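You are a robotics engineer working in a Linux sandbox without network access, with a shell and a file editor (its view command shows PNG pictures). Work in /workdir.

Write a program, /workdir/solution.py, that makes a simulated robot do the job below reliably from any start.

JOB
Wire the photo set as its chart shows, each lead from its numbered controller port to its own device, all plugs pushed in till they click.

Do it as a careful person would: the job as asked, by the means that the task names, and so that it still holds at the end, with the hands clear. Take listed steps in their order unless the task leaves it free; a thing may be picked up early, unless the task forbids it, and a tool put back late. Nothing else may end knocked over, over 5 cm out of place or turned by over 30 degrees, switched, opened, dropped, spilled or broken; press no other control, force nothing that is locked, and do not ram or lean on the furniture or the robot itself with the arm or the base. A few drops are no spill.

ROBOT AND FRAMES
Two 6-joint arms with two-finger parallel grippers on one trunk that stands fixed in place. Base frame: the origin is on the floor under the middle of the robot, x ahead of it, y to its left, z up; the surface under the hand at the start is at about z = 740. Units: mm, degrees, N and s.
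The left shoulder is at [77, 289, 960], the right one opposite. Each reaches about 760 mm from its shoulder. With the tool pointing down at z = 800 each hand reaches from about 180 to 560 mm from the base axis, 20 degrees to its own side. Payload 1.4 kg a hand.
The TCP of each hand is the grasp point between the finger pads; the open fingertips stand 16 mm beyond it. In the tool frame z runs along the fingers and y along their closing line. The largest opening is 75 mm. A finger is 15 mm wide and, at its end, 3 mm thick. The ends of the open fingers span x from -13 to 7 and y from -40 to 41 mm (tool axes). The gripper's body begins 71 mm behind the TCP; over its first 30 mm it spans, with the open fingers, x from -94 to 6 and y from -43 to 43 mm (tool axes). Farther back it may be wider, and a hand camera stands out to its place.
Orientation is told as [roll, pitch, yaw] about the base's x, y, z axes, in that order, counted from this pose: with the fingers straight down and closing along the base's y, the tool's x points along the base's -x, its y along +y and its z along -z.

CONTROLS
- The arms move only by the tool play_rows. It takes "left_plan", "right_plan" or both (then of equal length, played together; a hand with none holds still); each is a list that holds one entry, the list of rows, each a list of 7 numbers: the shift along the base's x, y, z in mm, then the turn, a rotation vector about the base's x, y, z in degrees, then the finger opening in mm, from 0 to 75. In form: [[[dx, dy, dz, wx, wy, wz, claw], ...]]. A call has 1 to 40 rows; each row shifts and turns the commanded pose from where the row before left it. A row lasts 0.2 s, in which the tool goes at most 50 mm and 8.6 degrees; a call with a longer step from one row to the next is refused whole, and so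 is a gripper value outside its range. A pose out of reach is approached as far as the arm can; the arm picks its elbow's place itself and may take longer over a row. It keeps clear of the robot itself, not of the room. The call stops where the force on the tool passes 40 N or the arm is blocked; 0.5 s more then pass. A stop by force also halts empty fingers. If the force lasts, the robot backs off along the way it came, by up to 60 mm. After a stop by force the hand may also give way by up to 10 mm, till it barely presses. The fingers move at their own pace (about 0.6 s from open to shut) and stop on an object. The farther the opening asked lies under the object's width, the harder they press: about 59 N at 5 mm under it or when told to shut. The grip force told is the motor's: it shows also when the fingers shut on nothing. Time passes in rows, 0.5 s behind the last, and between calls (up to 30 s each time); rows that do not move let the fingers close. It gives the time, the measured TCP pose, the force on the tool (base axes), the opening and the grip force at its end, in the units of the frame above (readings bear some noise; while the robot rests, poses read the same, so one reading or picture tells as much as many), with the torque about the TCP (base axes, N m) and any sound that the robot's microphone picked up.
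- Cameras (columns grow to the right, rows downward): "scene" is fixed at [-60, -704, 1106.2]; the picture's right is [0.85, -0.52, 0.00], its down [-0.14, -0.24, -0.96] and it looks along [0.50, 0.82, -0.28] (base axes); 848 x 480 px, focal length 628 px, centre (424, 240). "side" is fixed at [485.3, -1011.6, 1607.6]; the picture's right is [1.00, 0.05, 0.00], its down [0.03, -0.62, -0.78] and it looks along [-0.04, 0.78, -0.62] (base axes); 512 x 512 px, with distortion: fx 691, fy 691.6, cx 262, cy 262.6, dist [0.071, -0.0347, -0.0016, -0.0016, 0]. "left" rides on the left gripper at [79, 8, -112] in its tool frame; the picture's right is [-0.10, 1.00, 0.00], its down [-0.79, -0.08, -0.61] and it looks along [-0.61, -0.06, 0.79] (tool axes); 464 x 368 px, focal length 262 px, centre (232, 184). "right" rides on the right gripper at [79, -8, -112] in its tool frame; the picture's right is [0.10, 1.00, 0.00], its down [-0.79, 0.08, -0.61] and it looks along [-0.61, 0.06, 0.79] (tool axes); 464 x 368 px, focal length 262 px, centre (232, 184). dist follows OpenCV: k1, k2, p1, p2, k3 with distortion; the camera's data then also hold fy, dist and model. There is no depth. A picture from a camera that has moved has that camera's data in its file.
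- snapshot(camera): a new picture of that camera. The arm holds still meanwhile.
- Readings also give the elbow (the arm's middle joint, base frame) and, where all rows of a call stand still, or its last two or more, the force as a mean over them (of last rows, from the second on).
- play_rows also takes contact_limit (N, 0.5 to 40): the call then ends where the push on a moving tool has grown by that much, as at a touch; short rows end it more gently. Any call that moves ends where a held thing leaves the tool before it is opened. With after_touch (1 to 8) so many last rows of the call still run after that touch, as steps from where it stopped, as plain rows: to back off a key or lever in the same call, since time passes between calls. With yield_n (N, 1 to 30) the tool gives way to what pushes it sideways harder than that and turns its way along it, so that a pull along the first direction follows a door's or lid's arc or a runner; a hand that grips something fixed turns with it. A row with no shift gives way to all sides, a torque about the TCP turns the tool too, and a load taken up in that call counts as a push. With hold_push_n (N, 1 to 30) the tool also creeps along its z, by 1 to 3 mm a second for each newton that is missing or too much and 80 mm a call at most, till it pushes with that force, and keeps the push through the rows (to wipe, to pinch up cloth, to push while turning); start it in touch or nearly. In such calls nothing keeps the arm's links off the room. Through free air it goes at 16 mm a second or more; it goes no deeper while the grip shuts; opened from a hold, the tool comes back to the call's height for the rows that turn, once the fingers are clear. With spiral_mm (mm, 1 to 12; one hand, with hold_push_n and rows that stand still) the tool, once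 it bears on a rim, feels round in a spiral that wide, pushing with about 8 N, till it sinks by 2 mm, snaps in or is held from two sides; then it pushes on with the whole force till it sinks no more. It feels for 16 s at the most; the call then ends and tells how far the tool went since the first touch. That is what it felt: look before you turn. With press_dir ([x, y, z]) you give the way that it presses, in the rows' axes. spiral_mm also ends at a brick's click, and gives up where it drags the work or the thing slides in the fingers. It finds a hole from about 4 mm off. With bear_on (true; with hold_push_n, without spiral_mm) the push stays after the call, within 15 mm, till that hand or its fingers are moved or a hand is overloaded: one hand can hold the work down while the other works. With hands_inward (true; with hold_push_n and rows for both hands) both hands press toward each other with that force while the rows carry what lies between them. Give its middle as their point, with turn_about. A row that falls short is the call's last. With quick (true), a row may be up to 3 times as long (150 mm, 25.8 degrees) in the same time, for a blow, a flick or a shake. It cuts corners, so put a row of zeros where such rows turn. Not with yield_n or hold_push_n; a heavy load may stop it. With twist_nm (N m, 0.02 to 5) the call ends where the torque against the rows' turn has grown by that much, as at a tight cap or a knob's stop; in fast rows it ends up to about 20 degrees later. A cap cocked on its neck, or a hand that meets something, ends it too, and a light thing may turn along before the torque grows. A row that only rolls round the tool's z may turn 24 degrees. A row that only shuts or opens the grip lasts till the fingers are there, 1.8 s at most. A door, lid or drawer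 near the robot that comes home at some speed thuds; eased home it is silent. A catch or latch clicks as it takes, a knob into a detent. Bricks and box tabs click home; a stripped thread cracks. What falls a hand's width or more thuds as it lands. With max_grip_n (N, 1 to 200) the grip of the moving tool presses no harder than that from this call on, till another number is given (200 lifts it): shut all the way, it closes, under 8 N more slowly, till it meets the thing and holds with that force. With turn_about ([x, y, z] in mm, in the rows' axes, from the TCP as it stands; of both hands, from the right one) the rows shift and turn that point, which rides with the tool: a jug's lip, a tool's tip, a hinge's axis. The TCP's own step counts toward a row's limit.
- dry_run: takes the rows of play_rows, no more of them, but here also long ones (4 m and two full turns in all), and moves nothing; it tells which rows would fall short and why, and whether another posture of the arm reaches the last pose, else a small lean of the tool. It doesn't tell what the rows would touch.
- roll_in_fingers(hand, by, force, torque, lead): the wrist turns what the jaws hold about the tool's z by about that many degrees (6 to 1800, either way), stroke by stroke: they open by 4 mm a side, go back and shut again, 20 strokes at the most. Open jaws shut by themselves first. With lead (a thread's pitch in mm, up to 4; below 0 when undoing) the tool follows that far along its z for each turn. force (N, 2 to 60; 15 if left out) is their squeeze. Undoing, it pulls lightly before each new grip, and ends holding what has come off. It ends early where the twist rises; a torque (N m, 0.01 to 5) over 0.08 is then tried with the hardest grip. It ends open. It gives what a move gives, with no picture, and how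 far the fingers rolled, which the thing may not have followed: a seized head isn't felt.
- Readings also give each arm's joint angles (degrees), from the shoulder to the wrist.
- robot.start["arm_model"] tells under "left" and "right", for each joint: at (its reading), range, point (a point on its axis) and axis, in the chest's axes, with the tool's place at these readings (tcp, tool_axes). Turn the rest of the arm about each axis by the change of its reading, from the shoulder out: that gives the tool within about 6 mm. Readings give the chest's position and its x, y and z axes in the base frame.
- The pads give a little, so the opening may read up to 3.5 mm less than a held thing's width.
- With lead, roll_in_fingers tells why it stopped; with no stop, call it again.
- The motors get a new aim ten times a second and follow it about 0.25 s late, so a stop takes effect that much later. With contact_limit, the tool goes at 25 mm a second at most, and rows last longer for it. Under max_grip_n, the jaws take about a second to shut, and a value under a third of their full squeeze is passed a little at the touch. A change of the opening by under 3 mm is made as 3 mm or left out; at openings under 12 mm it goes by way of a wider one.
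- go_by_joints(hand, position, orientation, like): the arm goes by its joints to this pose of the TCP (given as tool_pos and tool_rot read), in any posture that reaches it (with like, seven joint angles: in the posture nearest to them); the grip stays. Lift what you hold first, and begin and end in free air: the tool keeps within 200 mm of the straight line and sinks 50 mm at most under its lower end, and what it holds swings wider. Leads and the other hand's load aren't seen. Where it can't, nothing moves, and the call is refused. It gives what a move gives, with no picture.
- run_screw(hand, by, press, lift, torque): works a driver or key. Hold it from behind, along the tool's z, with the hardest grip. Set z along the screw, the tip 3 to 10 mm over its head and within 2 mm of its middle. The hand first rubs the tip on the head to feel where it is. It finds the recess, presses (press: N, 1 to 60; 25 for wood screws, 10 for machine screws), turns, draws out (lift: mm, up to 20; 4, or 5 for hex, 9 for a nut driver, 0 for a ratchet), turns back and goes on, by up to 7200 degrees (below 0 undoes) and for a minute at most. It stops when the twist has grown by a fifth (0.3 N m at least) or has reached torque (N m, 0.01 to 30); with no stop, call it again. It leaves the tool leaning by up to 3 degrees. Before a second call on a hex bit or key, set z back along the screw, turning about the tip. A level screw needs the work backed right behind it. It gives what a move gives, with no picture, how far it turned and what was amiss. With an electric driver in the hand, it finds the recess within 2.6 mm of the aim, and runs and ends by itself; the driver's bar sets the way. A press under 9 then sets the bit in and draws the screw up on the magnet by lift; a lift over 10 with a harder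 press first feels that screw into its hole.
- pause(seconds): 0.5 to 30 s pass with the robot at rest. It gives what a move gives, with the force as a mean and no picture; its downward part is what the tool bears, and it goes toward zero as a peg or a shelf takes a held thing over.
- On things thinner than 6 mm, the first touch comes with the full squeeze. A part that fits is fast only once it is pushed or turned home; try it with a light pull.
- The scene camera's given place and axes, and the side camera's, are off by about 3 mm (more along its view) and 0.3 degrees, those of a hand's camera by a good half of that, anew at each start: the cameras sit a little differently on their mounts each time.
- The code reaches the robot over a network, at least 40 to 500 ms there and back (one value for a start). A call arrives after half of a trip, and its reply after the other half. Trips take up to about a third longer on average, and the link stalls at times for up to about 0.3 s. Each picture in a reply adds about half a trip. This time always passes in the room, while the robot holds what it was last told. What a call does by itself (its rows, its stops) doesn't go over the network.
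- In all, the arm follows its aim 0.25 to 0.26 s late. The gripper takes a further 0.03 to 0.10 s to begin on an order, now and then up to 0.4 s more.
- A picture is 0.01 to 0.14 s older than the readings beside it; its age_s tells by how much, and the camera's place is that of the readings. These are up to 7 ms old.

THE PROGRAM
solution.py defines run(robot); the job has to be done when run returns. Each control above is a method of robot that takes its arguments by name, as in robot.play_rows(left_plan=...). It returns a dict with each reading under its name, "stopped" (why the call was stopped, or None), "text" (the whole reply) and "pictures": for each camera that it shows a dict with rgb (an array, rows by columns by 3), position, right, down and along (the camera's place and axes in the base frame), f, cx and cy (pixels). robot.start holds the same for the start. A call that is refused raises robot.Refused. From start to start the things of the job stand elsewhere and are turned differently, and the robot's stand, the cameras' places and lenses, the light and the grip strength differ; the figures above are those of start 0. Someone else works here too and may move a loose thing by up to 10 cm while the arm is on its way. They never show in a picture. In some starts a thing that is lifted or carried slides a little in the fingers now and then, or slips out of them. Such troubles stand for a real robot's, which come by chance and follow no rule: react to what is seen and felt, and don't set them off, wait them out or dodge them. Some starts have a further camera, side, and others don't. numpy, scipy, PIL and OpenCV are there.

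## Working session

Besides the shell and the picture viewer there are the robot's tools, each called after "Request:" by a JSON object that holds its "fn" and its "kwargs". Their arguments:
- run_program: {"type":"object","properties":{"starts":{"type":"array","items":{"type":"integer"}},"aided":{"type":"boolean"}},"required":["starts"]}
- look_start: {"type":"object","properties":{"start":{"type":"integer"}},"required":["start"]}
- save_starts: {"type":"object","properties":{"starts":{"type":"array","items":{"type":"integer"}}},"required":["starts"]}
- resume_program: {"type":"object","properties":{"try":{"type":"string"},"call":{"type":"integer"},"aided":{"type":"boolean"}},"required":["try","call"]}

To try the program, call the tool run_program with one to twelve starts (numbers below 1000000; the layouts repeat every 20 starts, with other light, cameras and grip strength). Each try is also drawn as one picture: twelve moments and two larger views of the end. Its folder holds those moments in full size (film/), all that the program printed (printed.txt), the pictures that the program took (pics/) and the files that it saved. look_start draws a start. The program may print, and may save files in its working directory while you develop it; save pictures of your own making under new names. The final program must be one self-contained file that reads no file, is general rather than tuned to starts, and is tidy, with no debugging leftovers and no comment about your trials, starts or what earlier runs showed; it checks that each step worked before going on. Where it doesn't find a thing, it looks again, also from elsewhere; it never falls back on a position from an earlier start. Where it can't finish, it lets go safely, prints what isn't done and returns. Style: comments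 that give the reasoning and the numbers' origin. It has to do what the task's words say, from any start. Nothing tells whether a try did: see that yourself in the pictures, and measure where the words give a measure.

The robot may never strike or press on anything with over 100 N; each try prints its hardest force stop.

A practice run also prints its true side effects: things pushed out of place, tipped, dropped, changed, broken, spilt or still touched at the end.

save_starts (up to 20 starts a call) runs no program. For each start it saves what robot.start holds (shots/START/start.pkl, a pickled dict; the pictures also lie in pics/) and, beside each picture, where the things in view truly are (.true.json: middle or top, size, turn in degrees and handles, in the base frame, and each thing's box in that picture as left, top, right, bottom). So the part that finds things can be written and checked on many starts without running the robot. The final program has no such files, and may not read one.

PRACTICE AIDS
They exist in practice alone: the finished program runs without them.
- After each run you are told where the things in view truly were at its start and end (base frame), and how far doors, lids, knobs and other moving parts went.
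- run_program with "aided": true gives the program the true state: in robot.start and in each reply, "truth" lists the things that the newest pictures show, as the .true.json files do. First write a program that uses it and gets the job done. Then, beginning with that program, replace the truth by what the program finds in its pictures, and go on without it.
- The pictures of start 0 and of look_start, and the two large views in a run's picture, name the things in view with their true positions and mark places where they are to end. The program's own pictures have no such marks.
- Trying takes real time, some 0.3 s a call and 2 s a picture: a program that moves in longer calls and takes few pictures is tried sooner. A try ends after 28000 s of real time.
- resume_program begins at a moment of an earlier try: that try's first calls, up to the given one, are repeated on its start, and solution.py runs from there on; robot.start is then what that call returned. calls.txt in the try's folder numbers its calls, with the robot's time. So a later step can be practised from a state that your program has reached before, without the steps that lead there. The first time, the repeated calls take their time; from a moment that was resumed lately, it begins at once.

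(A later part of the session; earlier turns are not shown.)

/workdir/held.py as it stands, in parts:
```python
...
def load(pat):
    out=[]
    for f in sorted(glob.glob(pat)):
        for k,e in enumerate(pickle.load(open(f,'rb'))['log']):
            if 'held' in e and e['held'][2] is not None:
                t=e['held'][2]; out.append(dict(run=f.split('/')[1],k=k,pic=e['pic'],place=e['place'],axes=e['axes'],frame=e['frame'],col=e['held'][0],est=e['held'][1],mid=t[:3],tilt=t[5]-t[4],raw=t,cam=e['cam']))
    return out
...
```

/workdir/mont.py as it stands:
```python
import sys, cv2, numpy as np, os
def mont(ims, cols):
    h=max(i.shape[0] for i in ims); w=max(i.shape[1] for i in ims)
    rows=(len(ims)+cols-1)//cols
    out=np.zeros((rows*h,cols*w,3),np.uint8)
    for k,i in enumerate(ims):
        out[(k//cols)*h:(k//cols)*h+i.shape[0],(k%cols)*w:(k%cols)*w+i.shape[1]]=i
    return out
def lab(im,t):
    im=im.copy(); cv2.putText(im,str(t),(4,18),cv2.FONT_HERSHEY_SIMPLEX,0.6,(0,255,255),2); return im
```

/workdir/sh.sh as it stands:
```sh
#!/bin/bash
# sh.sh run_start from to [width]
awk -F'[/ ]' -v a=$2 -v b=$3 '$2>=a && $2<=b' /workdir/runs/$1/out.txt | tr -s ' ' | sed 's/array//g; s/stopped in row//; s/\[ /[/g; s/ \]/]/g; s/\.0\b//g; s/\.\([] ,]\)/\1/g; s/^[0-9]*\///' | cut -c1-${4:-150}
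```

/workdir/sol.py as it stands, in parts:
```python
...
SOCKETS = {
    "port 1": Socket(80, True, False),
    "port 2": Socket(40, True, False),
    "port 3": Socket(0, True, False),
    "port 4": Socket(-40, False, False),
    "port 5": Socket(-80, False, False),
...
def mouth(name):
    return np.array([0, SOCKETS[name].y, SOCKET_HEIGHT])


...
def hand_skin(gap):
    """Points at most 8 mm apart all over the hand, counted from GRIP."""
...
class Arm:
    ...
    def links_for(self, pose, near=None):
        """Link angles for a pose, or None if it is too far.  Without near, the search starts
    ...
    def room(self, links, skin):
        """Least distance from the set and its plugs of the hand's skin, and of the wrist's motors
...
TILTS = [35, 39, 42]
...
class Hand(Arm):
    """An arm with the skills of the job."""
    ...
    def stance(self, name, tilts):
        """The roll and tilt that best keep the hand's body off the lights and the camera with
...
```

```bash
cd /workdir; ./sh.sh 018_start117 400 620 150 | grep -vE "look|  ?move|travel right" | cut -c1-150; cat pv.py; python pv.py 018_start117 46 47 49 77 79 91
```

```text
400 travel left [-242.3 479.9 188.6 0 0 10] 0 54 miss [3.4 3.9 -1.4 0.2 0 0.1] 
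402 SEATED blue main light 2 0.84 [-15 -354 30 -3 0]
404 SEATED green camera 1 0.93 [-13 -255 30 0 0]
406 SEATED white timer 2 0.77 [-14 -160 30 0 0]
408 SEATED white port 5 1.5 0.67 [-13 -80 30 0 0]
410 SEATED green port 4 1 0.81 [-13 -40 30 0 0]
412 SEATED blue port 3 1.5 0.76 [-14 0 30 -2 1]
414 travel left [-85 90 125 -80 0 0] 0 54 miss [-0.3 -2.3 1.5 -0.5 0 -0.1] 
415 SEATED yellow port 1 2 0.72 [-14 80 30 -1 1]
416 travel left [-85 210 125 -80 0 0] 0 54 miss [2.5 1.4 -0.4 0.1 0.3 0] 
417 SEATED yellow turntable 0.5 0.92 [-13 200 30 1 1]
418 travel left [-85 23.2 125 -80 0 12] 0 54 miss [-0.5 -1.9 3.1 -0 0 0.4] 
419 found red [([-113, -31], -92, 0.8, ([-112, -30, 9, -91, -15])), ([-31, -22], -65, 0.41, ([-30, -22, 15, -84, -38]))]
420 travel left [-112.8 -30.6 40.8 -92.2 0 39] 0 54 miss [-1.1 0.1 1.2 -0.1 0.2 -0.4] 
421 close red [-113.1 -26.7 5.8] -84 0 0.42 [-112 -30 9 -91 -15]
422 travel left [-112.8 15.4 125 -80 0 12] 0 54 miss [2.4 0.3 -0.4 0.5 0.4 0.5] 
423 found red [([-112, -30], -95, 0.83, ([-112, -30, 9, -91, -15]))]
424 travel left [-112.5 -29.6 40.8 -94.8 0 39] 0 54 miss [-2.6 0.4 -3.3 -0.3 -0 -0.6] 
425 close red [-112.1 -26 8.4] -89.83 -10 0.47 [-112 -30 9 -91 -15]
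426 travel left [-112.5 16.4 125 -80 0 12] 0 54 miss [1.2 -1.2 0.4 0.2 0.4 0.3] 
427 found red [([-113, -30], -95, 0.83, ([-112, -30, 9, -91, -15])), ([-30, -22], -64, 0.4, ([-30, -22, 15, -84, -38]))]
428 travel left [-112.7 -29.8 40.8 -94.8 0 39] 0 54 miss [-1.9 1.2 -3.6 -0.1 -0.3 -0.2] 
429 close red [-113.8 -27.3 5.8] -79.83 0 0.39 [-112 -30 9 -91 -15]
430 travel left [-112.7 16.2 125 -80 0 12] 0 54 miss [1.1 -0.6 0.9 0.1 0.3 0.6] 
431 found red []
432 travel left [-225 -10 195 0 0 3] 0 54 miss [-0.3 0.4 1.3 -0.2 -0.4 -0.4] 
433 found red [([-21, -22], -105, 0.55, ([-30, -22, 15, -84, -38]))]
434 travel left [-85 24.1 125 -80 0 12] 0 54 miss [-1.1 -0.8 -0.6 0.3 -0.3 0.2] 
435 found red []
436 travel left [-225 -10 195 0 0 3] 0 54 miss [-2 0.2 0.9 -0.2 -0 -0.4] 
437 found red [([-21, -23], -107, 0.56, ([-30, -22, 15, -84, -38]))]
438 travel left [-85 23.3 125 -80 0 12] 0 54 miss [-0.2 -0.4 -0.3 0.1 -0.1 0.3] 
439 found red [([-31, -22], -64, 0.42, ([-30, -22, 15, -84, -38]))]
440 travel left [-225 -10 195 0 0 3] 0 54 miss [-1 0.6 -0.1 -0.2 0.1 -0.3] 
441 found red [([-21, -23], -104, 0.6, ([-30, -22, 15, -84, -38]))]
442 travel left [-85 22.9 125 -80 0 12] 0 54 miss [-0.1 -1.3 -0.7 0.1 -0 0.1] 
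443 found red [([-31, -22], -64, 0.41, ([-30, -22, 15, -84, -38]))]
444 travel left [-225 -10 195 0 0 3] 0 54 miss [-1.2 -0.6 1.6 -0 -0.2 -0.2] 
445 found red [([-21, -22], -108, 0.56, ([-30, -22, 15, -84, -38]))]
446 travel left [-85 24.1 125 -80 0 12] 0 54 miss [0.2 -1.2 0.6 0.1 0.2 0.3] 
447 found red []
448 travel left [-225 -10 195 0 0 3] 0 54 miss [-0.5 -0 0.5 -0.2 -0.3 -0.2] 
449 found red [([-21, -22], -105, 0.57, ([-30, -22, 15, -84, -38]))]
450 travel left [-242.4 480 187.7 0 0 10] 0 54 miss [3.2 2.8 -2.7 0.1 0.1 -0] 
452 SEATED blue main light 2 0.87 [-15 -354 30 -3 0]
454 SEATED green camera -0 0.94 [-13 -255 30 0 0]
456 SEATED white timer 1.5 0.66 [-14 -160 30 0 0]
458 SEATED white port 5 1 0.71 [-13 -80 30 0 0]
460 SEATED green port 4 1.5 0.81 [-13 -40 30 0 0]
462 SEATED blue port 3 1.5 0.75 [-14 0 30 -2 1]
464 travel left [-85 90 125 -80 0 0] 0 54 miss [0.5 -3.2 0.4 -0.5 0.3 0.5] 
465 SEATED yellow port 1 2.5 0.73 [-14 80 30 -1 1]
466 travel left [-85 210 125 -80 0 0] 0 54 miss [2.6 2.9 1 -0 0.4 0] 
467 SEATED yellow turntable 0.5 0.93 [-13 200 30 1 1]
468 travel left [-85 23.7 125 -80 0 12] 0 54 miss [-2.1 -1.7 2 -0 -0 0.3] 
469 found red [([-113, -31], -93, 0.8, ([-112, -30, 9, -91, -15]))]
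470 travel left [-112.8 -30.7 40.8 -93.2 0 39] 0 54 miss [-1.7 1.3 -2.2 -0.4 0 -0.6] 
471 close red [-111.9 -36 5.8] -85 0 0.42 [-112 -30 9 -91 -15]
472 travel left [-112.8 15.3 125 -80 0 12] 0 54 miss [2.8 -0.7 1.5 0.3 0.3 0.6] 
473 found red [([-112, -30], -94, 0.81, ([-112, -30, 9, -91, -15])), ([-30, -22], -64, 0.41, ([-30, -22, 15, -84, -38]))]
474 travel left [-112.5 -29.7 40.8 -94 0 39] 0 54 miss [-0.9 1.5 -3.9 -0.1 -0.3 -0.5] 
475 close red [-113.1 -36.1 5.8] -89.67 0 0.41 [-112 -30 9 -91 -15]
476 travel left [-112.5 16.3 125 -80 0 12] 0 54 miss [2.1 -0.3 2 0.3 0.3 0.4] 
477 found red [([-113, -29], -95, 0.82, ([-112, -30, 9, -91, -15])), ([-30, -22], -64, 0.41, ([-30, -22, 15, -84, -38]))]
478 travel left [-112.6 -29.4 40.8 -94.8 0 39] 0 54 miss [-1.9 1.8 -3.6 0.1 -0.3 -0.6] 
479 close red [-111.4 -24.7 9.6] -90.33 -15 0.52 [-112 -30 9 -91 -15]
483 GRIP 10.2 48.6 [-109.1 -23.1 4.9 -89.5 0.2 23.7]
485 held red 5.38 38.71 0.98 0.98 [-8.8 0.3 2.5 2.3 -7 23.6]
486 travel left [-57 344.1 53.6 0 35 38.7] 0 28.09 miss [2.9 -2.6 -3 -0.4 -0.4 -0.1] 
487 held red 5.38 38.71 1 1 [-8.3 -1.4 0.3 -1.8 7 39]
490 TOUCH back light 35 [-6.6 -2.6 6.5]
491 SWEEP -3.6 [-6.6 -2.7 -15]
492 SWEEP -2.4 [-6.4 -5.2 14.7]
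493 SWEEP -1.2 [-6.9 -0.3 -12.7]
494 SWEEP -0 [-6.3 -2.5 13.1]
495 SWEEP 1.2 [-3.8 4.1 -4.9]
497 PUSH 7 [-4.6 2.9 -4.5] [-0.7 -0.3 -0.9] [-6.7, 1.4, 3.7] 10.2 [7 3 -5 -5 13]
499 STRAIGHTEN [-4.7 2.3 -0.9] [7 2 -4 -3 10]
501 PUSH 12 [-5.1 4 -3.3] [-1.3 0.3 -2] [-11.4, 1.4, 4.3] 10.2 [6 2 -4 -4 10]
503 PUSH 16 [-4.6 3.9 -3.2] [-0.9 0 -1.8] [-10.7, 1.6, 4.2] 10.2 [6 2 -3 -4 10]
505 PUSH 20 [-4.2 3.6 -2.7] [-0.9 0.1 -2] [-11.8, 1.1, 5.4] 10.2 [5 2 -3 -4 8]
507 PUSH 23 [-2.4 3.1 -1.4] [-1.5 0.4 -2.5] [-8.6, -0.4, 4.8] 10.2 [4 1 -2 -3 4]
509 PUSH 26 [2.7 1.1 1.8] [-0.4 -0.4 -0.8] snap [-8, 0.2, 4.8] 10.2 [0 -1 0 1 -2]
512 RESULT red back light True
514 travel left [-112.6 16.6 125 -80 0 12] 0 25.5 miss [-1.7 -3.5 1.5 -0.2 -0.1 0.5] 
515 found red [([-32, -25], -104, 0.49, ([-36, -24, 15, -102, -38]))]
516 travel left [-225 -10 195 0 0 3] 0 54 miss [-2.8 0.5 0.4 0.2 0.1 -0.9] 
517 found red [([-28, -24], -119, 0.76, ([-36, -24, 15, -102, -38]))]
518 travel left [-85 21.7 125 -80 0 12] 0 54 miss [-1.3 -2 0.6 0.4 -0.3 -0] 
519 found red [([-35, -24], -86, 0.45, ([-36, -24, 15, -102, -38]))]
520 travel left [-225 -10 195 0 0 3] 0 54 miss [-2 0.8 -0 0.1 0.1 -0.5] 
521 found red [([-28, -24], -120, 0.77, ([-36, -24, 15, -102, -38]))]
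522 travel left [-85 22 125 -80 0 12] 0 54 miss [-0.7 -0.6 0.6 0.4 -0.2 0.2] 
523 found red [([-34, -25], -91, 0.45, ([-36, -24, 15, -102, -38]))]
524 travel left [-225 -10 195 0 0 3] 0 54 miss [-2.2 1.1 1.8 -0 -0.1 -0.2] 
525 found red [([-28, -25], -119, 0.78, ([-36, -24, 15, -102, -38]))]
526 travel left [-35 331.7 49 0 35 39] 0 13.33 miss [-2.3 1 -5.9 -0.4 -0.1 -0.9] 
531 GRIP 10.6 51.4 [-9.1 347.8 29.2 0.3 35.2 39.9]
533 PUSH -6 [12.6 -3.6 4.8] [-0.5 -2.3 0.8] [10.4, 3.8, -1.7] 10.6 [2 0 0 0 -1]
535 PUSH -11 [-41.2 17.2 -10.6] [-7.1 3.1 -13.8] pop [1.2, 0.8, 2.5] 10.6 [60 19 -9 -2 -13]
537 travel left [-100 403 605 0 0 80] 0 16.74 miss [4.5 -0.2 -2 -0.3 -0.4 -0.3] 
537 HUNG [-95.5 402.8 603 -0.3 -0.4 79.7]
538 travel left [-57 36 54 0 0 39] 0 30 miss [-1.2 -0.1 -0.7 -0 -0.1 -0.3] 
539 held red 4 39 1 1 [1.6 -1.2 -3.7 0.9 -2 38.9]
542 TOUCH port 2 0 [2.6 -3.9 18.3]
543 SWEEP -3.6 [2.9 -5.6 -10.8]
544 SWEEP -2.4 [3.8 1.5 6]
546 PUSH 7 [6.8 1.9 4.4] [-0.1 -0.4 -0.8] [1.1, -5.1, -3.8] 10.6 [6 0 1 1 -2]
548 PUSH 12 [7.5 3.4 3.5] [-0.1 0.1 -1.4] [-5.3, -1.8, -4.8] 10.6 [4 0 1 1 -2]
550 PUSH 16 [9.7 3.5 3.7] [0.3 -0 -1.1] [-3.3, -5.2, -3.7] 10.6 [2 0 1 1 -2]
552 PUSH 20 [11.7 3.4 3.9] [0.4 -0.1 -0.3] snap [-2.6, -5.4, -4.1] 10.6 [0 0 0 1 -1]
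555 RESULT red port 2 True
557 travel left [-140 413 125 -80 0 0] 0 18.43 miss [-1 1 2.3 0.3 0 -0.2] 
558 found red []
559 travel left [-225 330 195 0 0 3] 0 54 miss [0.2 0.8 3.3 -0 0.5 0.6] 
560 found red [([-163, 342], 116, 0.79, ([-163, 343, 6, -63, 0]))]
561 travel left [-162.7 342.2 40.8 92 0 39] 0 54 miss [1.8 -1 -0.9 -0.4 -0 -0.2] 
562 close red [-162.3 341.5 5.8] 116.5 0 0.81 [-163 343 6 -63 0]
566 GRIP 10.6 49.1 [-161 341.4 6.6 91.9 -0 39.2]
568 held red 1.5 39.16 1 1 [-5.4 0.9 5.5 -179.9 4 38.8]
569 travel left [-57 341.9 56.8 0 35 39.2] 0 30 miss [-2.8 1.2 -1.7 -0.2 0.1 -0.8] 
570 held red 1.5 39.16 1 1 [-7 -1.1 4.4 -179.1 3 38.4]
573 TOUCH back light 35 [-8.5 -2.2 7.2]
574 SWEEP -3.6 [-5.5 0.8 -4.5]
576 PUSH 7 [-6.4 -0.5 -4.3] [-0.9 -0.4 -0.9] [-8.2, 2.1, 4.1] 10.6 [6 2 -4 1 11]
578 PUSH 12 [-6.4 3.2 -6.7] [-1.3 0.3 -2.3] [-13.8, 1.5, 3.2] 10.6 [6 3 -5 -2 14]
580 STRAIGHTEN [-4.7 1.2 -4] [6 3 -5 -1 14]
582 STRAIGHTEN [-6.4 0.5 -1.1] [7 1 -3 -1 8]
584 STRAIGHTEN [-6.3 -2.6 3.4] [7 -1 0 1 0]
586 PUSH 16 [-0.7 -2.8 1.4] [-0.7 -0.1 -0.9] snap [-10.8, 1, 1.6] 10.2 [0 0 0 0 0]
589 RESULT red back light True
591 travel left [-242 480.1 188 0 0 10] 0 24.74 miss [-0.5 0.2 -1.3 0.3 -0.1 -0.2] 
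593 SEATED blue main light 2 0.86 [-15 -354 30 -3 0]
595 SEATED green camera 0.5 0.92 [-13 -255 30 0 0]
597 SEATED white timer 2 0.76 [-14 -160 30 0 0]
599 SEATED white port 5 1.5 0.73 [-13 -80 30 0 0]
601 SEATED green port 4 0.5 0.82 [-13 -40 30 0 0]
603 SEATED blue port 3 1.5 0.78 [-14 0 30 -2 1]
605 travel left [-85 86 125 -80 0 12] 0 54 miss [-1.2 -2.3 1.3 -0.3 -0.1 0.3] 
606 SEATED red port 2 -0.5 0.83 [-13 40 30 0 0]
607 travel left [-85 90 125 -80 0 0] 0 54 miss [0.3 0.3 0.8 0.4 -0 0.1] 
608 SEATED yellow port 1 2.5 0.72 [-14 81 30 -3 1]
609 travel left [-85 210 125 -80 0 0] 0 54 miss [2.5 0.8 -0.9 0.1 0.1 -0.4] 
610 SEATED yellow turntable 0.5 0.94 [-13 200 30 1 1]
611 travel left [-85 355 125 -80 0 0] 0 25.29 miss [1.8 1.6 0.8 0.2 0.4 -0.2] 
612 SEATED red back light -1.5 0.89 [-13 345 30 -180 0]
613 travel left [-242.2 480.2 188.5 0 0 10] 0 26.89 miss [-1.1 -2.4 2.5 -0 -0.1 0.2] 
613 END real 2590 cpu 71
"""pv.py run k k k ... : montage of logged pictures"""
import sys,pickle,glob,cv2,numpy as np
from mont import mont
L=pickle.load(open(glob.glob(f'/workdir/runs/{sys.argv[1]}/log.pkl')[0],'rb'))['log']; ims=[]
for k in sys.argv[2:]:
    im=np.ascontiguousarray(L[int(k)]['pic']['rgb']).copy(); im=cv2.resize(im,(464,368)) if im.shape[0]!=368 else im; cv2.putText(im,k,(4,14),0,.5,(255,0,255),1); ims.append(im)
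cv2.imwrite('/workdir/view/a.png',mont(ims,min(3,len(ims)))[...,::-1])
```

View /workdir/view/a.png

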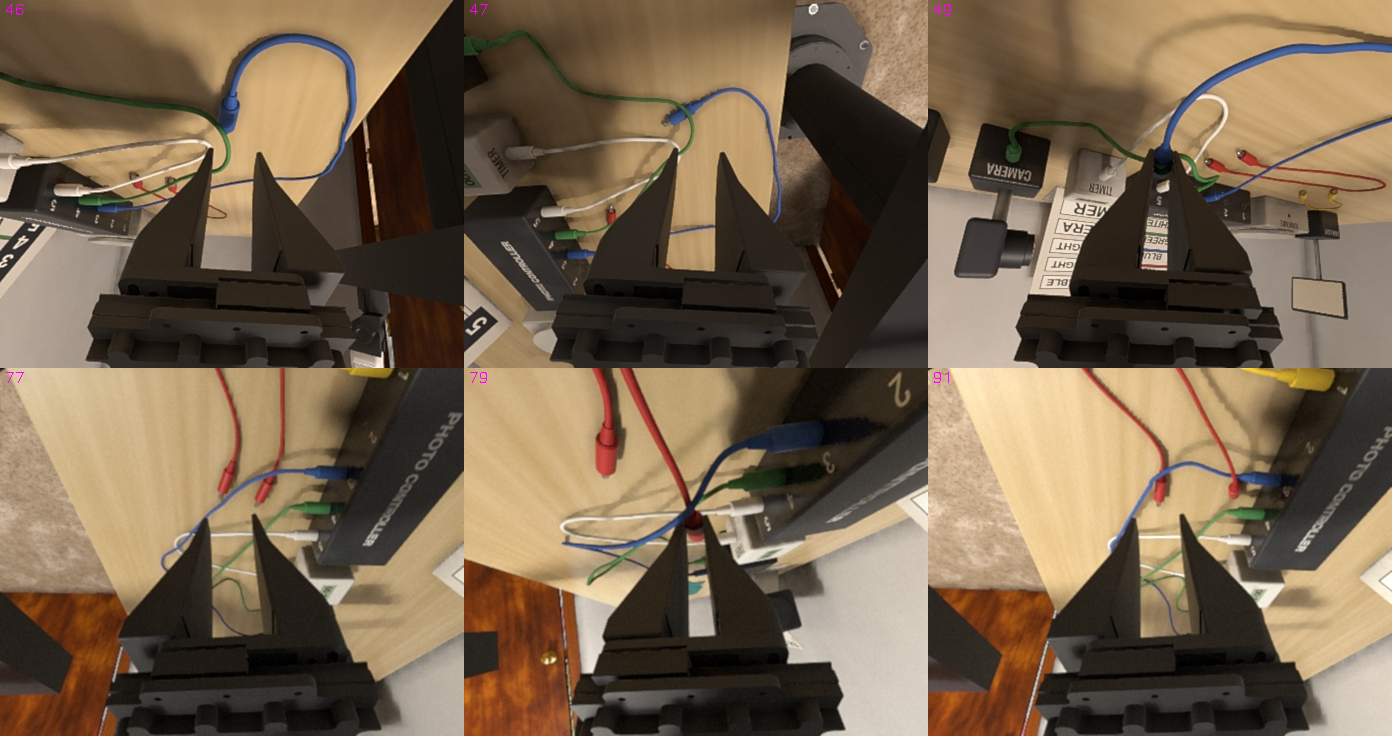

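```bash
cd /workdir; ./sh.sh 018_start113 113 166 150 | grep -E "PUSH|SWEEP|TOUCH|GRIP|held|STR"; ./sh.sh 018_start113 200 208 170; ./sh.sh 018_start113 379 387 170;  ./sh.sh 018_start119 163 171 170; ./sh.sh 018_start118 299 317 170; python pv.py 018_start111 61 62 63
```

```text
114 TOUCH camera -40 [0.4 -3.3 13.9]
115 SWEEP -3.6 [-0 -3.5 -12.7]
116 SWEEP -2.4 [0.1 -1.8 13.4]
117 SWEEP -1.2 [-0 -1.8 -13]
118 SWEEP -0 [0.3 -0.8 12]
119 SWEEP 1.2 [-0.4 1.9 -13]
120 SWEEP 2.4 [-0.3 2.6 11.4]
121 SWEEP 3.6 [4.7 3 1.5]
123 PUSH 7 [6.6 3.7 3.3] [-1.5 -0.2 0.8] [1.8, 5.8, -6.6] 10.2 [7 0.1 0 -2 1]
125 PUSH 12 [11.7 0.1 2.4] [0.3 -1.4 -1.6] [-2.7, 7.3, -5.5] 10.2 [2 0 0 0 -1]
127 PUSH 16 [13.4 0 2.8] [-0.8 -0.8 -0.3] [-3.5, 6.8, -6.4] 10.2 [0 0 0 0 0]
129 PUSH 20 [13.9 0.2 3] [-0.3 -0.6 -0.5] [-1.2, 7.8, -7] 10.2 [0 0 0 0 0]
131 PUSH 23 [14.2 1.1 3.2] [-0.5 -0.6 -0.1] [-0.3, 5.1, -6.8] 10.2 [0 0 0 0 0]
133 PUSH 26 [15.4 2.3 3.5] [-0 -0.8 -1] [-0.1, 5.7, -8] 10.2 [0 0 0 0 0]
135 PUSH 28 [16.4 0.8 3.6] [-0.6 0 -0.2] [-1.6, 7.9, -6.5] 10.2 [0 0 0 0 0]
137 PUSH 30 [17.5 1.4 4] [-0.9 0.1 0.6] [2, 6, -8.4] 10.2 [0 0 0 0 1]
148 GRIP 10.3 50 [-16.3 -256.8 27.8 0.4 -40.1 41.9]
150 PUSH 12 [8.8 -2.1 1] [1.4 -2 -2.4] [-7, 9.5, -3.8] 10.3 [-0 -0 0 1 -1]
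152 PUSH 16 [8.9 -2.1 1] [1.4 -2.4 -2.4] [-6.2, 9.4, -3.5] 10.5 [-0 -0 0 1 -1]
154 PUSH 20 [9.2 -2.1 1] [1.4 -2.3 -2.4] [-6.4, 9.6, -4.5] 10.5 [-0 -0 0 1 -1]
156 PUSH 23 [9.1 -1.4 1.1] [1.4 -2.2 -1.9] [-6.6, 5.8, -4.5] 10.5 [-0 -0 0 1 -1]
158 PUSH 26 [9.8 -1.2 1.1] [1.5 -2.4 -2.2] [-5.2, 6.6, -3.7] 10.5 [-0 -0 0 1 -1]
160 PUSH 28 [10.2 -2 0.6] [2.1 -1.9 -3.3] [-6.5, 9.3, -2.6] 10.5 [-0 -0 0 1 -1]
162 PUSH 30 [10.4 -1.5 0.9] [2.3 -2.2 -3.2] [-6.6, 7.4, -1.8] 10.5 [-0 -0 1 1 -2]
200 travel right [-197.4 -166.9 40.8 79.5 0 35] 0 54 miss [-6.4 -5.5 -4.9 -0.1 0.6 -1] 
201 #57 look 71 94 rings 0 shift [-0.4 -0.4 -0.3 0 0 -0.1]
201 close blue [-196.6 -165.6 5.8] 79.5 0 0.81 [-197 -167 6 79 0]
202 move [-196.6 -165.6 13.8 79.5 0 35] miss [-4.6 -3.7 -3.6 -0.4 1 -0.9] 
203 move [-196.6 -165.6 4.8 79.5 0 35] miss [-3.8 -3.2 1.9 -0.3 0.8 -0.8] 
205 STOPPED  1 (right hand): the force on the tool passed its limit at 40 N (the reading [-0.6, -0.9, 3]
205 GRIP 10.7 52.3 [-197.7 -168.3 6.7 79.3 0.2 34.4]
206 move [-197.7 -168.3 61.7 79.3 0.2 34.4] miss [2.7 2 3.1 0.1 -1 0.9] 
207 #58 look 119 137 rings 0 shift [0.7 0.1 0.3 0 -0.2 0]
207 held blue 1.5 34.41 1 1 [0.7 1.8 2.5 -0.3 1 35]
379 travel left [-231.4 0.5 40.8 -79.5 0 35] 0 54 miss [-3.6 4.1 -5.3 0.2 -0.8 -1] 
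380 #109 look 98 143 rings 0 shift [-0.3 0.4 -0.2 -0.1 0.1 -0.1]
380 close red [-231.4 1.2 5.8] -79.5 0 0.78 [-231 1 6 -79 0]
381 move [-231.4 1.2 13.8 -79.5 0 35] miss [-3.1 2.6 -2.9 -0 -0.5 -0.7] 
382 move [-231.4 1.2 4.8 -79.5 0 35] miss [-3.7 2.3 2.1 -0 -0.6 -0.3] 
384 STOPPED  1 (left hand): the force on the tool passed its limit at 40 N (the readings [0.4, 0.7, 3]
384 GRIP 10.9 52.8 [-232.5 2 7.1 -79.5 -0 35.3]
385 move [-232.5 2 62.1 -79.5 -0 35.3] miss [6 -2.9 5 0.3 0.9 1.2] 
386 #110 look 151 198 rings 0 shift [0.7 -0.8 0.8 0 0.1 0.3]
386 held red 1.5 35.34 1 1 [-0.1 -1.5 3.7 0.2 1 36.4]
387 travel left [-57 36 56.5 0 0 35.3] 0 30 miss [-0.9 3 -2.9 -0.1 0.4 -0.7] 
163 #44 look 57 60 rings 0 shift [0 0.3 -0 0.1 -0 0]
163 found blue [([-238, -54], 70, 0.88, ([-238, -55, 6, 69, 0]))]
164 travel right [-237.8 -53.9 40.8 69.7 0 35] 0 54 miss [-3.3 -1.8 -4.2 0.1 0.9 -1] 
165 #45 look 77 85 rings 0 shift [-0.7 -0.1 -0.2 0.3 -0.1 -0.1]
165 close blue [-237.9 -55.6 5.8] 70.17 0 0.87 [-238 -55 6 69 0]
166 move [-237.9 -55.6 13.8 70.2 0 35] miss [-2.4 0.1 -1.8 0.3 0.5 -0.6] 
167 move [-237.9 -55.6 4.8 70.2 0 35] miss [-3.8 -1.1 1.4 0.1 0.1 0.1] 
168 STOPPED  1 (right hand): the force on the tool passed its limit at 40 N (the reading [-1.3, -1.6, 4.1]
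169 GRIP 10.5 50.1 [-241.7 -56.7 6.4 70.3 0.1 35.2]
170 move [-241.7 -56.7 61.4 70.3 0.1 35.2] miss [8.9 4 4.7 0.3 -1.8 1.7] 
171 #46 look 100 109 rings 0 shift [0.2 0.2 0.2 -0 -0 0.1]
171 held blue 1.5 35.21 1 1 [0.9 2.1 1.9 -0.4 1 36]
299 move [-35.9 200.3 60.6 0.1 -0.9 35.1] miss [1.7 -1 1 -0.1 -0.1 0.1] 
299 RESULT yellow turntable True
301 travel left [-195.7 167.6 125 -80 0 0] 0 25.36 miss [1.7 -0.7 -0.6 -0.3 0.1 -0.1] 
302 #78 look 78 91 rings 0 shift [-0.1 0.2 0.2 -0.1 -0 -0]
302 found red [([-195, 158], -100, 0.86, ([-195, 157, 6, -99, 0])), ([-153, 151], -100, 0.54, ([-153, 150, 6, -99, 0]))]
303 travel left [-152.9 151.4 40.8 -100.2 0 39] 0 54 miss [2.4 3.2 -0.1 0.2 0.3 -0.7] 
304 #79 look 167 244 rings 0 shift [-0.4 0.3 -0.1 0 -0.1 -0]
304 close red [-152.4 151.6 5.8] -99.67 0 0.58 [-153 150 6 -99 0]
305 move [-152.4 151.6 13.8 -99.7 0 39] miss [0.9 0.7 -0.1 -0 0.2 -0.1] 
306 move [-152.4 151.6 4.8 -99.7 0 39] miss [1.7 0.5 2.3 0.2 0.2 -0] 
308 GRIP 11 53.5 [-150.6 152.1 7.2 -99.2 0 39.1]
309 move [-150.6 152.1 62.2 -99.2 0 39.1] miss [5.4 -1.1 2.4 0.2 1.5 -0.3] 
310 #80 look 179 257 rings 0 shift [1.1 1 -0.2 0.3 0 -0.1]
310 held red 1.5 39.06 0.85 0.85 [-3 0.2 2.6 -0 0 38.6]
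311 travel left [-57 341.9 56.8 0 35 39.1] 0 30 miss [14.4 -85.2 -10.2 -9.7 -16.2 1.9] 
313 travel left [-152.4 151.6 30.8 -99.7 0 39] 1 34.47 miss [0.8 24.2 -10 1.5 -1.6 -3.6] 
316 move [-146.7 198.9 48.8 -97.7 -1.4 35.1] miss [3.9 -2.4 -0.2 0 0.5 -0.1] 
316 RESULT red back light False
```

View /workdir/view/a.png

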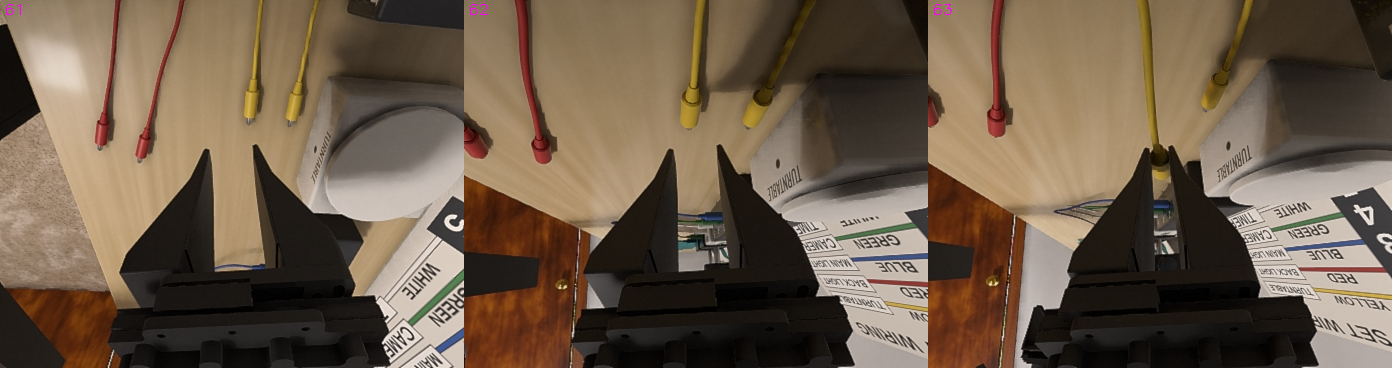

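```bash
cd /workdir; cat t21.py | head -40; python - <<'E'
import pickle,numpy as np
L=pickle.load(open('/workdir/lays.pkl','rb'))
print(type(L), list(L.items())[0] if isinstance(L,dict) else L[0])
E
```

```text
from vv import *
import time
LAY=pickle.load(open('lays.pkl','rb'))
class F: pass
class V:
    def project(s,p): return np.zeros(p.shape[:-1]+(2,))+5
    def shows(s,p): return np.ones(p.shape[:-1],bool)
for s,L in LAY.items():
    R=F(); R.start=L['start']; o=L['o']; H={side:Hand(R,side,o,{}) for side in('left','right')}; out=[]; t0=time.time()
    for c,p,hd in L['plugs']:
        h=H['left' if c in('red','yellow') else 'right']; a=np.radians(hd); p=Plug(np.r_[p[:2],5.75],np.array([np.cos(a),np.sin(a),0]),1)
        tilt=42 if c=='green' else 35
        t1=time.time(); g=h.plan_grasp(p,tilt)
        if not h.above(p.middle): out.append(('NOABOVE',c))
        if g is None:
            h.likeness=lambda v,c: np.zeros((10,10),np.float32); res=[]
            h.hover=lambda c,pl,plan,least: pl
            h.pick=lambda pl,st,w: res.append(st.round().tolist()) or 1
            h.lay_down=lambda c,e: res.append(e.round().tolist())
            h.relocate(c,V(),p,tilt,0.5)
            out.append((c,p.middle[:2].round().astype(int).tolist(),round(hd),len(res)))
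        elif abs(g[4])>10: out.append((c,round(wrap(g[3]-hd)),int(g[4])))
    ab=[(n[0]+n[-1],p and p[0][[0,3,5]].astype(int).tolist()) for n in SOCKETS if not (p:=H['left' if SOCKETS[n].y>20 else 'right'].above(mouth(n))) or p[0][0]<-90]
    ov=[len(h.overviews()) for h in H.values()]
    aims=[(n,t) for n in SOCKETS for t in (33,35,37,39,42,44) if n!='camera' or t>40 if H['left' if SOCKETS[n].y>20 else 'right'].aim_at(n,Held(1.5,t)) is None] if s<8 else ''
    print(s,str([out,ab,ov,aims]).replace(' ','').replace("'",''),flush=True)
<class 'dict'> (0, {'o': array([540., -30., 740.]), 'start': {'stopped': None, 'text': 't: 0.0\nleft_tool_pos: [309.5, 117.4, 978.0]\nleft_tool_rot: [-0.7, 0.1, -1.1]\nleft_contact_force: [0.4, 0.5, -0.1]\nleft_moment: [-0.02, -0.01, -0.01]\nleft_finger_gap: 75.0\nleft_grip_force: 0.0\nleft_joint angles: [31.7, 15.9, 0.0, 86.8, 77.0, 89.3, 30.6]\nleft_elbow: [139.0, 251.1, 1213.9]\nright_tool_pos: [303.9, -134.0, 976.9]\nright_tool_rot: [0.7, 0.2, 0.8]\nright_contact_force: [-0.1, -0.1, -0.2]\nright_moment: [-0.01, -0.01, -0.03]\nright_finger_gap: 75.0\nright_grip_force: 0.1\nright_joint angles: [29.7, 13.1, 0.0, 90.6, 76.1, 89.3, 28.9]\nright_elbow: [128.9, -260.0, 1217.1]\nchest position: [0.1, 0.0, 960.1]\nchest axes: [[1.0, -0.0004, 0.0], [0.0004, 1.0, 0.0], [0.0, 0.0, 1.0]]', 't': 0.0, 'left_tool_pos': [309.5, 117.4, 978.0], 'left_tool_rot': [-0.7, 0.1, -1.1], 'left_contact_force': [0.4, 0.5, -0.1], 'left_moment': [-0.02, -0.01, -0.01], 'left_finger_gap': 75.0, 'left_grip_force': 0.0, 'left_joint angles': [31.7, 15.9, 0.0, 86.8, 77.0, 89.3, 30.6], 'left_elbow': [139.0, 251.1, 1213.9], 'right_tool_pos': [303.9, -134.0, 976.9], 'right_tool_rot': [0.7, 0.2, 0.8], 'right_contact_force': [-0.1, -0.1, -0.2], 'right_moment': [-0.01, -0.01, -0.03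], 'right_finger_gap': 75.0, 'right_grip_force': 0.1, 'right_joint angles': [29.7, 13.1, 0.0, 90.6, 76.1, 89.3, 28.9], 'right_elbow': [128.9, -260.0, 1217.1], 'chest position': [0.1, 0.0, 960.1], 'chest axes': [[1.0, -0.0004, 0.0], [0.0004, 1.0, 0.0], [0.0, 0.0, 1.0]], 'pictures': {'scene': {'position': array([ -60. , -704. , 1106.2]), 'right': array([ 0.8543, -0.5198,  0.    ]), 'down': array([-0.1449, -0.2382, -0.9603]), 'along': array([ 0.4992,  0.8204, -0.2788]), 'f': 628.2, 'cx': 424.0, 'cy': 240.0, 'age_s': 0.103, 'rgb': array([[[  5,   4,   2],
        [ 83,  79,  80],
        [ 56,  53,  50],
        ...,
        [202, 188, 183],
        [199, 186, 179],
        [198, 184, 178]],

       [[ 36,  28,  25],
        [ 80,  76,  74],
        [ 48,  44,  40],
        ...,
        [201, 190, 184],
        [203, 189, 184],
        [204, 191, 184]],

       [[174, 162, 158],
        [ 74,  71,  68],
        [ 44,  41,  39],
        ...,
        [198, 188, 180],
        [199, 187, 182],
        [196, 185, 180]],

       ...,

       [[ 11,   1,   0],
        [ 17,   4,   0],
        [ 20,   6,   0],
        ...,
        [189, 160, 122],
        [188, 159, 124],
        [193, 163, 127]],

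       [[ 12,   0,   0],
        [ 27,  11,   7],
        [ 24,   8,   1],
        ...,
        [189, 161, 123],
        [190, 163, 126],
        [195, 167, 129]],

       [[  9,   0,   0],
        [ 19,   3,   1],
        [ 22,   9,   1],
        ...,
        [191, 167, 128],
        [192, 166, 126],
        [201, 170, 130]]], shape=(480, 848, 3), dtype=uint8)}, 'right': {'position': array([ 224. , -144. , 1090.5]), 'right': array([-0.1103,  0.9938,  0.013 ]), 'down': array([0.788 , 0.0795, 0.6105]), 'along': array([ 0.6056,  0.0776, -0.7919]), 'f': 261.6, 'cx': 232.0, 'cy': 184.0, 'age_s': 0.117, 'rgb': array([[[199, 170, 130],
        [198, 169, 128],
        [199, 170, 130],
        ...,
        [ 82,  67,  54],
        [ 78,  63,  52],
        [ 74,  60,  49]],

       [[198, 168, 127],
        [198, 169, 128],
        [199, 169, 129],
        ...,
        [ 80,  65,  52],
        [ 73,  58,  47],
        [ 68,  54,  42]],

       [[199, 169, 127],
        [198, 168, 127],
        [199, 169, 128],
        ...,
        [ 77,  62,  50],
        [ 71,  57,  45],
        [ 66,  53,  40]],

       ...,

       [[180, 170, 161],
        [182, 170, 162],
        [183, 172, 164],
        ...,
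        [158, 150, 144],
        [157, 148, 143],
        [156, 147, 142]],

       [[182, 172, 164],
        [183, 173, 164],
        [182, 172, 164],
        ...,
        [157, 148, 143],
        [155, 147, 142],
        [154, 145, 139]],

       [[181, 172, 164],
        [183, 173, 165],
        [181, 171, 163],
        ...,
        [156, 148, 142],
        [155, 148, 142],
        [157, 148, 143]]], shape=(368, 464, 3), dtype=uint8)}, 'left': {'position': array([ 231.3,  127.2, 1089.5]), 'right': array([ 0.1172,  0.993 , -0.0124]), 'down': array([ 0.7863, -0.0851,  0.6121]), 'along': array([ 0.6068, -0.0815, -0.7907]), 'f': 261.6, 'cx': 232.0, 'cy': 184.0, 'age_s': 0.109, 'rgb': array([[[173, 146, 120],
        [176, 148, 121],
        [182, 157, 129],
        ...,
        [ 83,  68,  48],
        [ 84,  70,  51],
        [ 88,  77,  55]],

       [[185, 158, 133],
        [180, 150, 126],
        [183, 156, 130],
        ...,
        [ 90,  73,  54],
        [ 85,  71,  53],
        [ 89,  73,  55]],

       [[193, 166, 140],
        [186, 158, 134],
        [185, 156, 132],
        ...,
        [ 88,  71,  53],
        [ 87,  72,  53],
        [ 86,  71,  51]],

       ...,

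       [[163, 153, 149],
        [155, 147, 144],
        [155, 148, 145],
        ...,
        [180, 172, 169],
        [180, 172, 170],
        [173, 164, 163]],

       [[155, 151, 149],
        [153, 148, 147],
        [153, 150, 149],
        ...,
        [177, 169, 167],
        [179, 171, 168],
        [175, 164, 164]],

       [[158, 154, 154],
        [153, 148, 148],
        [154, 149, 148],
        ...,
        [177, 171, 167],
        [177, 169, 166],
        [181, 169, 171]]], shape=(368, 464, 3), dtype=uint8)}, 'side': {'position': array([  485.3, -1011.6,  1607.6]), 'right': array([0.999 , 0.0451, 0.    ]), 'down': array([ 0.028 , -0.6207, -0.7836]), 'along': array([-0.0353,  0.7828, -0.6213]), 'f': 691.0, 'cx': 262.0, 'cy': 262.6, 'fy': 691.6, 'dist': array([ 0.071 , -0.0347, -0.0016, -0.0016,  0.    ]), 'model': 'radial', 'age_s': 0.113, 'rgb': array([[[ 54,  27,  16],
        [ 50,  23,  13],
        [ 52,  25,  14],
        ...,
        [163, 152, 146],
        [165, 153, 148],
        [166, 155, 148]],

       [[ 52,  26,  13],
        [ 52,  26,  14],
        [ 51,  26,  14],
        ...,
        [164, 153, 147],
        [164, 154, 148],
        [164, 155, 148]],

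       [[ 51,  25,  14],
        [ 50,  24,  12],
        [ 50,  25,  13],
        ...,
        [166, 154, 148],
        [164, 154, 147],
        [163, 154, 146]],

       ...,

       [[113, 110, 105],
        [109, 105, 100],
        [108, 103, 101],
        ...,
        [178, 149, 105],
        [180, 150, 106],
        [179, 149, 106]],

       [[110, 108, 103],
        [109, 105, 102],
        [106, 102, 100],
        ...,
        [177, 149, 106],
        [179, 149, 106],
        [179, 150, 107]],

       [[109, 106,  99],
        [110, 106, 103],
        [108, 105, 102],
        ...,
        [177, 148, 106],
        [180, 150, 108],
        [180, 150, 108]]], shape=(512, 512, 3), dtype=uint8)}}, 'arm_model': {'left': {'at': [31.66, 15.92, 0.0, 86.83, 76.95, 89.31, 30.6], 'range': [[-148.0, 173.0], [-88.0, 118.0], [0.0, 0.0], [2.0, 175.0], [-88.0, 88.0], [2.0, 178.0], [-118.0, 118.0]], 'point': [[60.0, 300.0, -40.9], [77.0, 289.5, 0.0], [77.0, 289.5, 0.0], [138.6, 251.5, 253.9], [353.3, 119.1, 258.3], [387.3, 98.2, 184.6], [353.6, 118.5, 149.0]], 'axis': [[0.0, 0.0, -1.0], [0.5249, 0.8512, 0.0], [0.0, 0.0, 0.0], [0.5249, 0.8512, 0.0], [0.5249, 0.8512, 0.0], [0.8512, -0.5249, 0.0053], [0.0019, 0.0131, 0.9999]], 'slides': [False, False, False, False, False, False, False], 'tcp': [309.3, 117.6, 18.1], 'tool_axes': [[-0.9998, 0.0185, 0.0016], [0.0185, 0.9997, -0.0131], [-0.0019, -0.0131, -0.9999]]}, 'right': {'at': [29.71, 13.13, 0.0, 90.64, 76.1, 89.3, 28.88], 'range': [[-148.0, 173.0], [-88.0, 118.0], [0.0, 0.0], [2.0, 175.0], [-88.0, 88.0], [2.0, 178.0], [-118.0, 118.0]], 'point': [[60.0, -300.0, -40.9], [77.4, -290.1, 0.0], [77.4, -290.1, 0.0], [129.4, -260.4, 257.1], [348.5, -135.3, 257.1], [383.0, -115.7, 183.2], [348.5, -134.9, 147.8]], 'axis': [[0.0, 0.0, 1.0], [-0.4956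, 0.8685, 0.0], [0.0, 0.0, 0.0], [-0.4956, 0.8685, 0.0], [-0.4956, 0.8685, 0.0], [-0.8685, -0.4956, -0.0023], [-0.0041, 0.0118, -0.9999]], 'slides': [False, False, False, False, False, False, False], 'tcp': [304.0, -133.9, 17.0], 'tool_axes': [[-0.9999, -0.0146, 0.0039], [-0.0145, 0.9998, 0.0118], [-0.0041, 0.0118, -0.9999]]}}}, 'plugs': [('yellow', array([-81., 225.,   6.]), -96.0), ('yellow', array([-39., 221.,   6.]), -94.0), ('red', array([-196.,  173.,    6.]), -114.0), ('red', array([-154.,  163.,    6.]), -106.0), ('blue', array([-241.,  -91.,    6.]), 87.0), ('blue', array([-199.,  -96.,    6.]), 81.0), ('green', array([-192.,    6.,    6.]), 122.0), ('green', array([-156.,   28.,    6.]), 122.0), ('white', array([-150., -184.,    6.]), 58.0), ('white', array([-116., -203.,    6.]), 57.0)], 'leads': {'yellow': array([-52., 316.,   3.]), 'red': array([-119.,  300.,    3.]), 'blue': array([-230., -237.,    3.]), 'green': array([-108.,  -91.,    2.]), 'white': array([-186., -273.,    3.])}})
```

```bash
cd /workdir
python - <<'E'
import pickle,numpy as np
L=pickle.load(open('/workdir/lays.pkl','rb'))
for s,l in L.items():
    print(s,l['o'][:2].astype(int).tolist(),' '.join(c[0]+':'+','.join('%d/%d'%tuple(p[:2]) for k,p,h in l['plugs'] if k==c) for c in ('yellow','red','green','blue','white')))
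E
```

```text
0 [540, -30] y:-81/225,-39/221 r:-196/173,-154/163 g:-192/6,-156/28 b:-241/-91,-199/-96 w:-150/-184,-116/-203
1 [490, -30] y:-137/244,-96/256 r:-211/-6,-170/0 g:-83/90,-44/75 b:-222/-75,-181/-71 w:-75/-251,-34/-239
2 [540, -30] y:-84/263,-46/283 r:-236/102,-195/109 g:-74/159,-32/164 b:-109/-21,-67/-18 w:-81/-258,-42/-272
3 [540, 70] y:-153/186,-111/186 r:-229/97,-187/95 g:-74/57,-34/43 b:-157/-102,-113/-89 w:-78/-292,-45/-266
4 [490, 20] y:-75/276,-34/270 r:-207/137,-165/136 g:-127/-59,-89/-41 b:-204/-108,-168/-128 w:-106/-195,-65/-203
5 [490, 20] y:-95/221,-55/233 r:-208/88,-169/102 g:-104/5,-64/-8 b:-216/-78,-181/-83 w:-76/-256,-38/-238
6 [540, -30] y:-117/144,-76/154 r:-222/25,-180/29 g:-112/15,-71/7 b:-209/-192,-170/-177 w:-98/-179,-63/-155
7 [540, 70] y:-157/226,-115/226 r:-208/45,-168/59 g:-111/21,-70/17 b:-234/-63,-193/-69 w:-137/-238,-98/-256
8 [490, 70] y:-120/181,-80/195 r:-206/35,-165/26 g:-108/-39,-69/-24 b:-240/-50,-198/-53 w:-71/-222,-36/-198
9 [540, 70] y:-162/159,-121/148 r:-232/49,-198/25 g:-84/162,-43/157 b:-204/-139,-162/-140 w:-127/-258,-85/-260
10 [540, -30] y:-89/264,-51/248 r:-209/44,-173/22 g:-84/146,-43/149 b:-233/-83,-193/-97 w:-88/-198,-48/-213
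11 [540, -130] y:-66/232,-24/233 r:-215/189,-176/176 g:-72/58,-30/64 b:-226/-145,-185/-151 w:-148/-228,-106/-221
12 [540, 70] y:-89/163,-50/176 r:-243/89,-205/106 g:-95/-41,-57/-21 b:-229/-1,-188/-12 w:-144/-184,-109/-208
13 [490, 70] y:-75/267,-34/255 r:-231/-2,-190/-10 g:-70/73,-29/79 b:-238/-159,-197/-167 w:-67/-305,-31/-284
14 [540, -30] y:-132/238,-93/221 r:-227/167,-188/182 g:-141/96,-99/102 b:-206/-88,-167/-103 w:-82/-203,-43/-190
15 [490, -30] y:-140/184,-105/197 r:-213/69,-172/54 g:-133/19,-91/16 b:-250/-126,-208/-128 w:-69/-292,-27/-294
16 [540, -80] y:-124/201,-88/180 r:-229/76,-190/62 g:-94/108,-52/106 b:-245/-102,-204/-113 w:-73/-242,-31/-237
17 [540, -30] y:-86/185,-51/162 r:-105/-30,-64/-41 g:-171/48,-130/41 b:-227/-178,-186/-185 w:-72/-154,-30/-150
18 [540, -130] y:-109/182,-75/157 r:-195/157,-153/150 g:-116/56,-74/52 b:-225/-68,-183/-67 w:-111/-196,-74/-175
19 [490, -80] y:-131/237,-93/221 r:-211/159,-171/147 g:-72/118,-34/136 b:-201/-73,-164/-94 w:-129/-211,-87/-207
```

```bash
cd /workdir; cat ed.py; cat > t28.py <<'E'
import pickle,numpy as np,sys,sol
from sol import *
np.set_printoptions(precision=0,suppress=True,linewidth=200)
for run,side,name in (('018_start118','left','port 2'),('018_start111','left','port 2'),('018_start111','left','port 1'),('018_start109','right','port 3'),('018_start103','right','port 3'),('018_start103','right','port 4'),('018_start103','left','back light'),('018_start118','right','main light'),('018_start118','right','camera')):
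    d=pickle.load(open(f'runs/{run}/log.pkl','rb'))
    class R: start=d['start']
    h=Hand(R,side,np.array([540,-130,740.]),{n:'x' for n in SOCKETS if n!=name})
    h.cal=[e for e in d['log'] if e['cam']==side and 'cal' in e][-1]['cal']
    print(run,side,name,h.stance(name,TILTS))
    if 'port' in name:
      for tilt in (35,39,42):
        o=[]
        for roll in (0,-10,-20,-30,10,20,30):
            l=h.links_for(np.r_[mouth(name)-13*X,0,roll,tilt]); o.append(f'{roll}:'+('-' if l is None else f'{l[2]:.0f}/{h.room(l,hand_skin(24)):.0f}'))
        print('   ',tilt,*o)
E
python t28.py
```

```text
def sub(f,old,new):
    p=f'/workdir/src/'+{1:'1_geometry',2:'2_vision',3:'3_arm',4:'4_hand',5:'5_chart',6:'6_run'}[f]+'.py'; s=open(p).read()
    assert s.count(old)==1,(s.count(old),old); open(p,'w').write(s.replace(old,new))
018_start118 left port 2 (np.float64(0.0), np.float64(35.0), np.float64(30.337866910688884))
    35 0:21/7 -10:52/6 -20:67/5 -30:77/3 10:- 20:- 30:-
    39 0:40/9 -10:59/9 -20:72/8 -30:82/4 10:- 20:- 30:-
    42 0:48/9 -10:64/9 -20:76/8 -30:84/4 10:- 20:- 30:-
018_start111 left port 2 (np.float64(0.0), np.float64(35.0), np.float64(30.337920869473887))
    35 0:49/7 -10:66/6 -20:78/5 -30:87/3 10:- 20:- 30:-
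    39 0:57/9 -10:71/9 -20:82/8 -30:91/4 10:32/9 20:- 30:-
    42 0:62/9 -10:75/9 -20:85/8 -30:94/4 10:43/9 20:- 30:-
018_start111 left port 1 (np.float64(0.0), np.float64(35.0), np.float64(30.338003967077906))
    35 0:66/7 -10:78/7 -20:88/7 -30:96/7 10:49/6 20:- 30:-
    39 0:72/9 -10:83/9 -20:92/9 -30:100/9 10:58/9 20:36/8 30:-
    42 0:76/9 -10:87/9 -20:95/9 -30:102/9 10:64/9 20:46/8 30:-
018_start109 right port 3 (np.float64(0.0), np.float64(35.0), np.float64(30.337931791919182))
    35 0:49/7 -10:- -20:- -30:- 10:65/6 20:77/5 30:86/3
    39 0:57/9 -10:36/9 -20:- -30:- 10:71/9 20:81/8 30:90/4
    42 0:63/9 -10:45/9 -20:- -30:- 10:75/9 20:84/8 30:92/4
018_start103 right port 3 (np.float64(0.0), np.float64(35.0), np.float64(30.337989018934785))
    35 0:54/7 -10:25/6 -20:- -30:- 10:69/6 20:80/5 30:89/3
    39 0:61/9 -10:42/9 -20:- -30:- 10:74/9 20:84/8 30:92/4
    42 0:66/9 -10:50/9 -20:- -30:- 10:78/9 20:87/8 30:95/4
018_start103 right port 4 (np.float64(0.0), np.float64(35.0), np.float64(30.337995607123148))
    35 0:69/7 -10:54/6 -20:29/5 -30:- 10:80/6 20:89/5 30:96/3
    39 0:75/9 -10:62/9 -20:45/8 -30:- 10:85/9 20:93/8 30:100/4
    42 0:79/9 -10:68/9 -20:53/8 -30:28/4 10:88/9 20:96/8 30:103/4
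018_start103 left back light (np.float64(35.0), np.float64(39.0), np.float64(19.217628388810127))
018_start118 right main light (np.float64(40.0), np.float64(35.0), np.float64(18.426523583853864))
018_start118 right camera (np.float64(-40.0), np.float64(42.0), np.float64(12.821940443601003))
```

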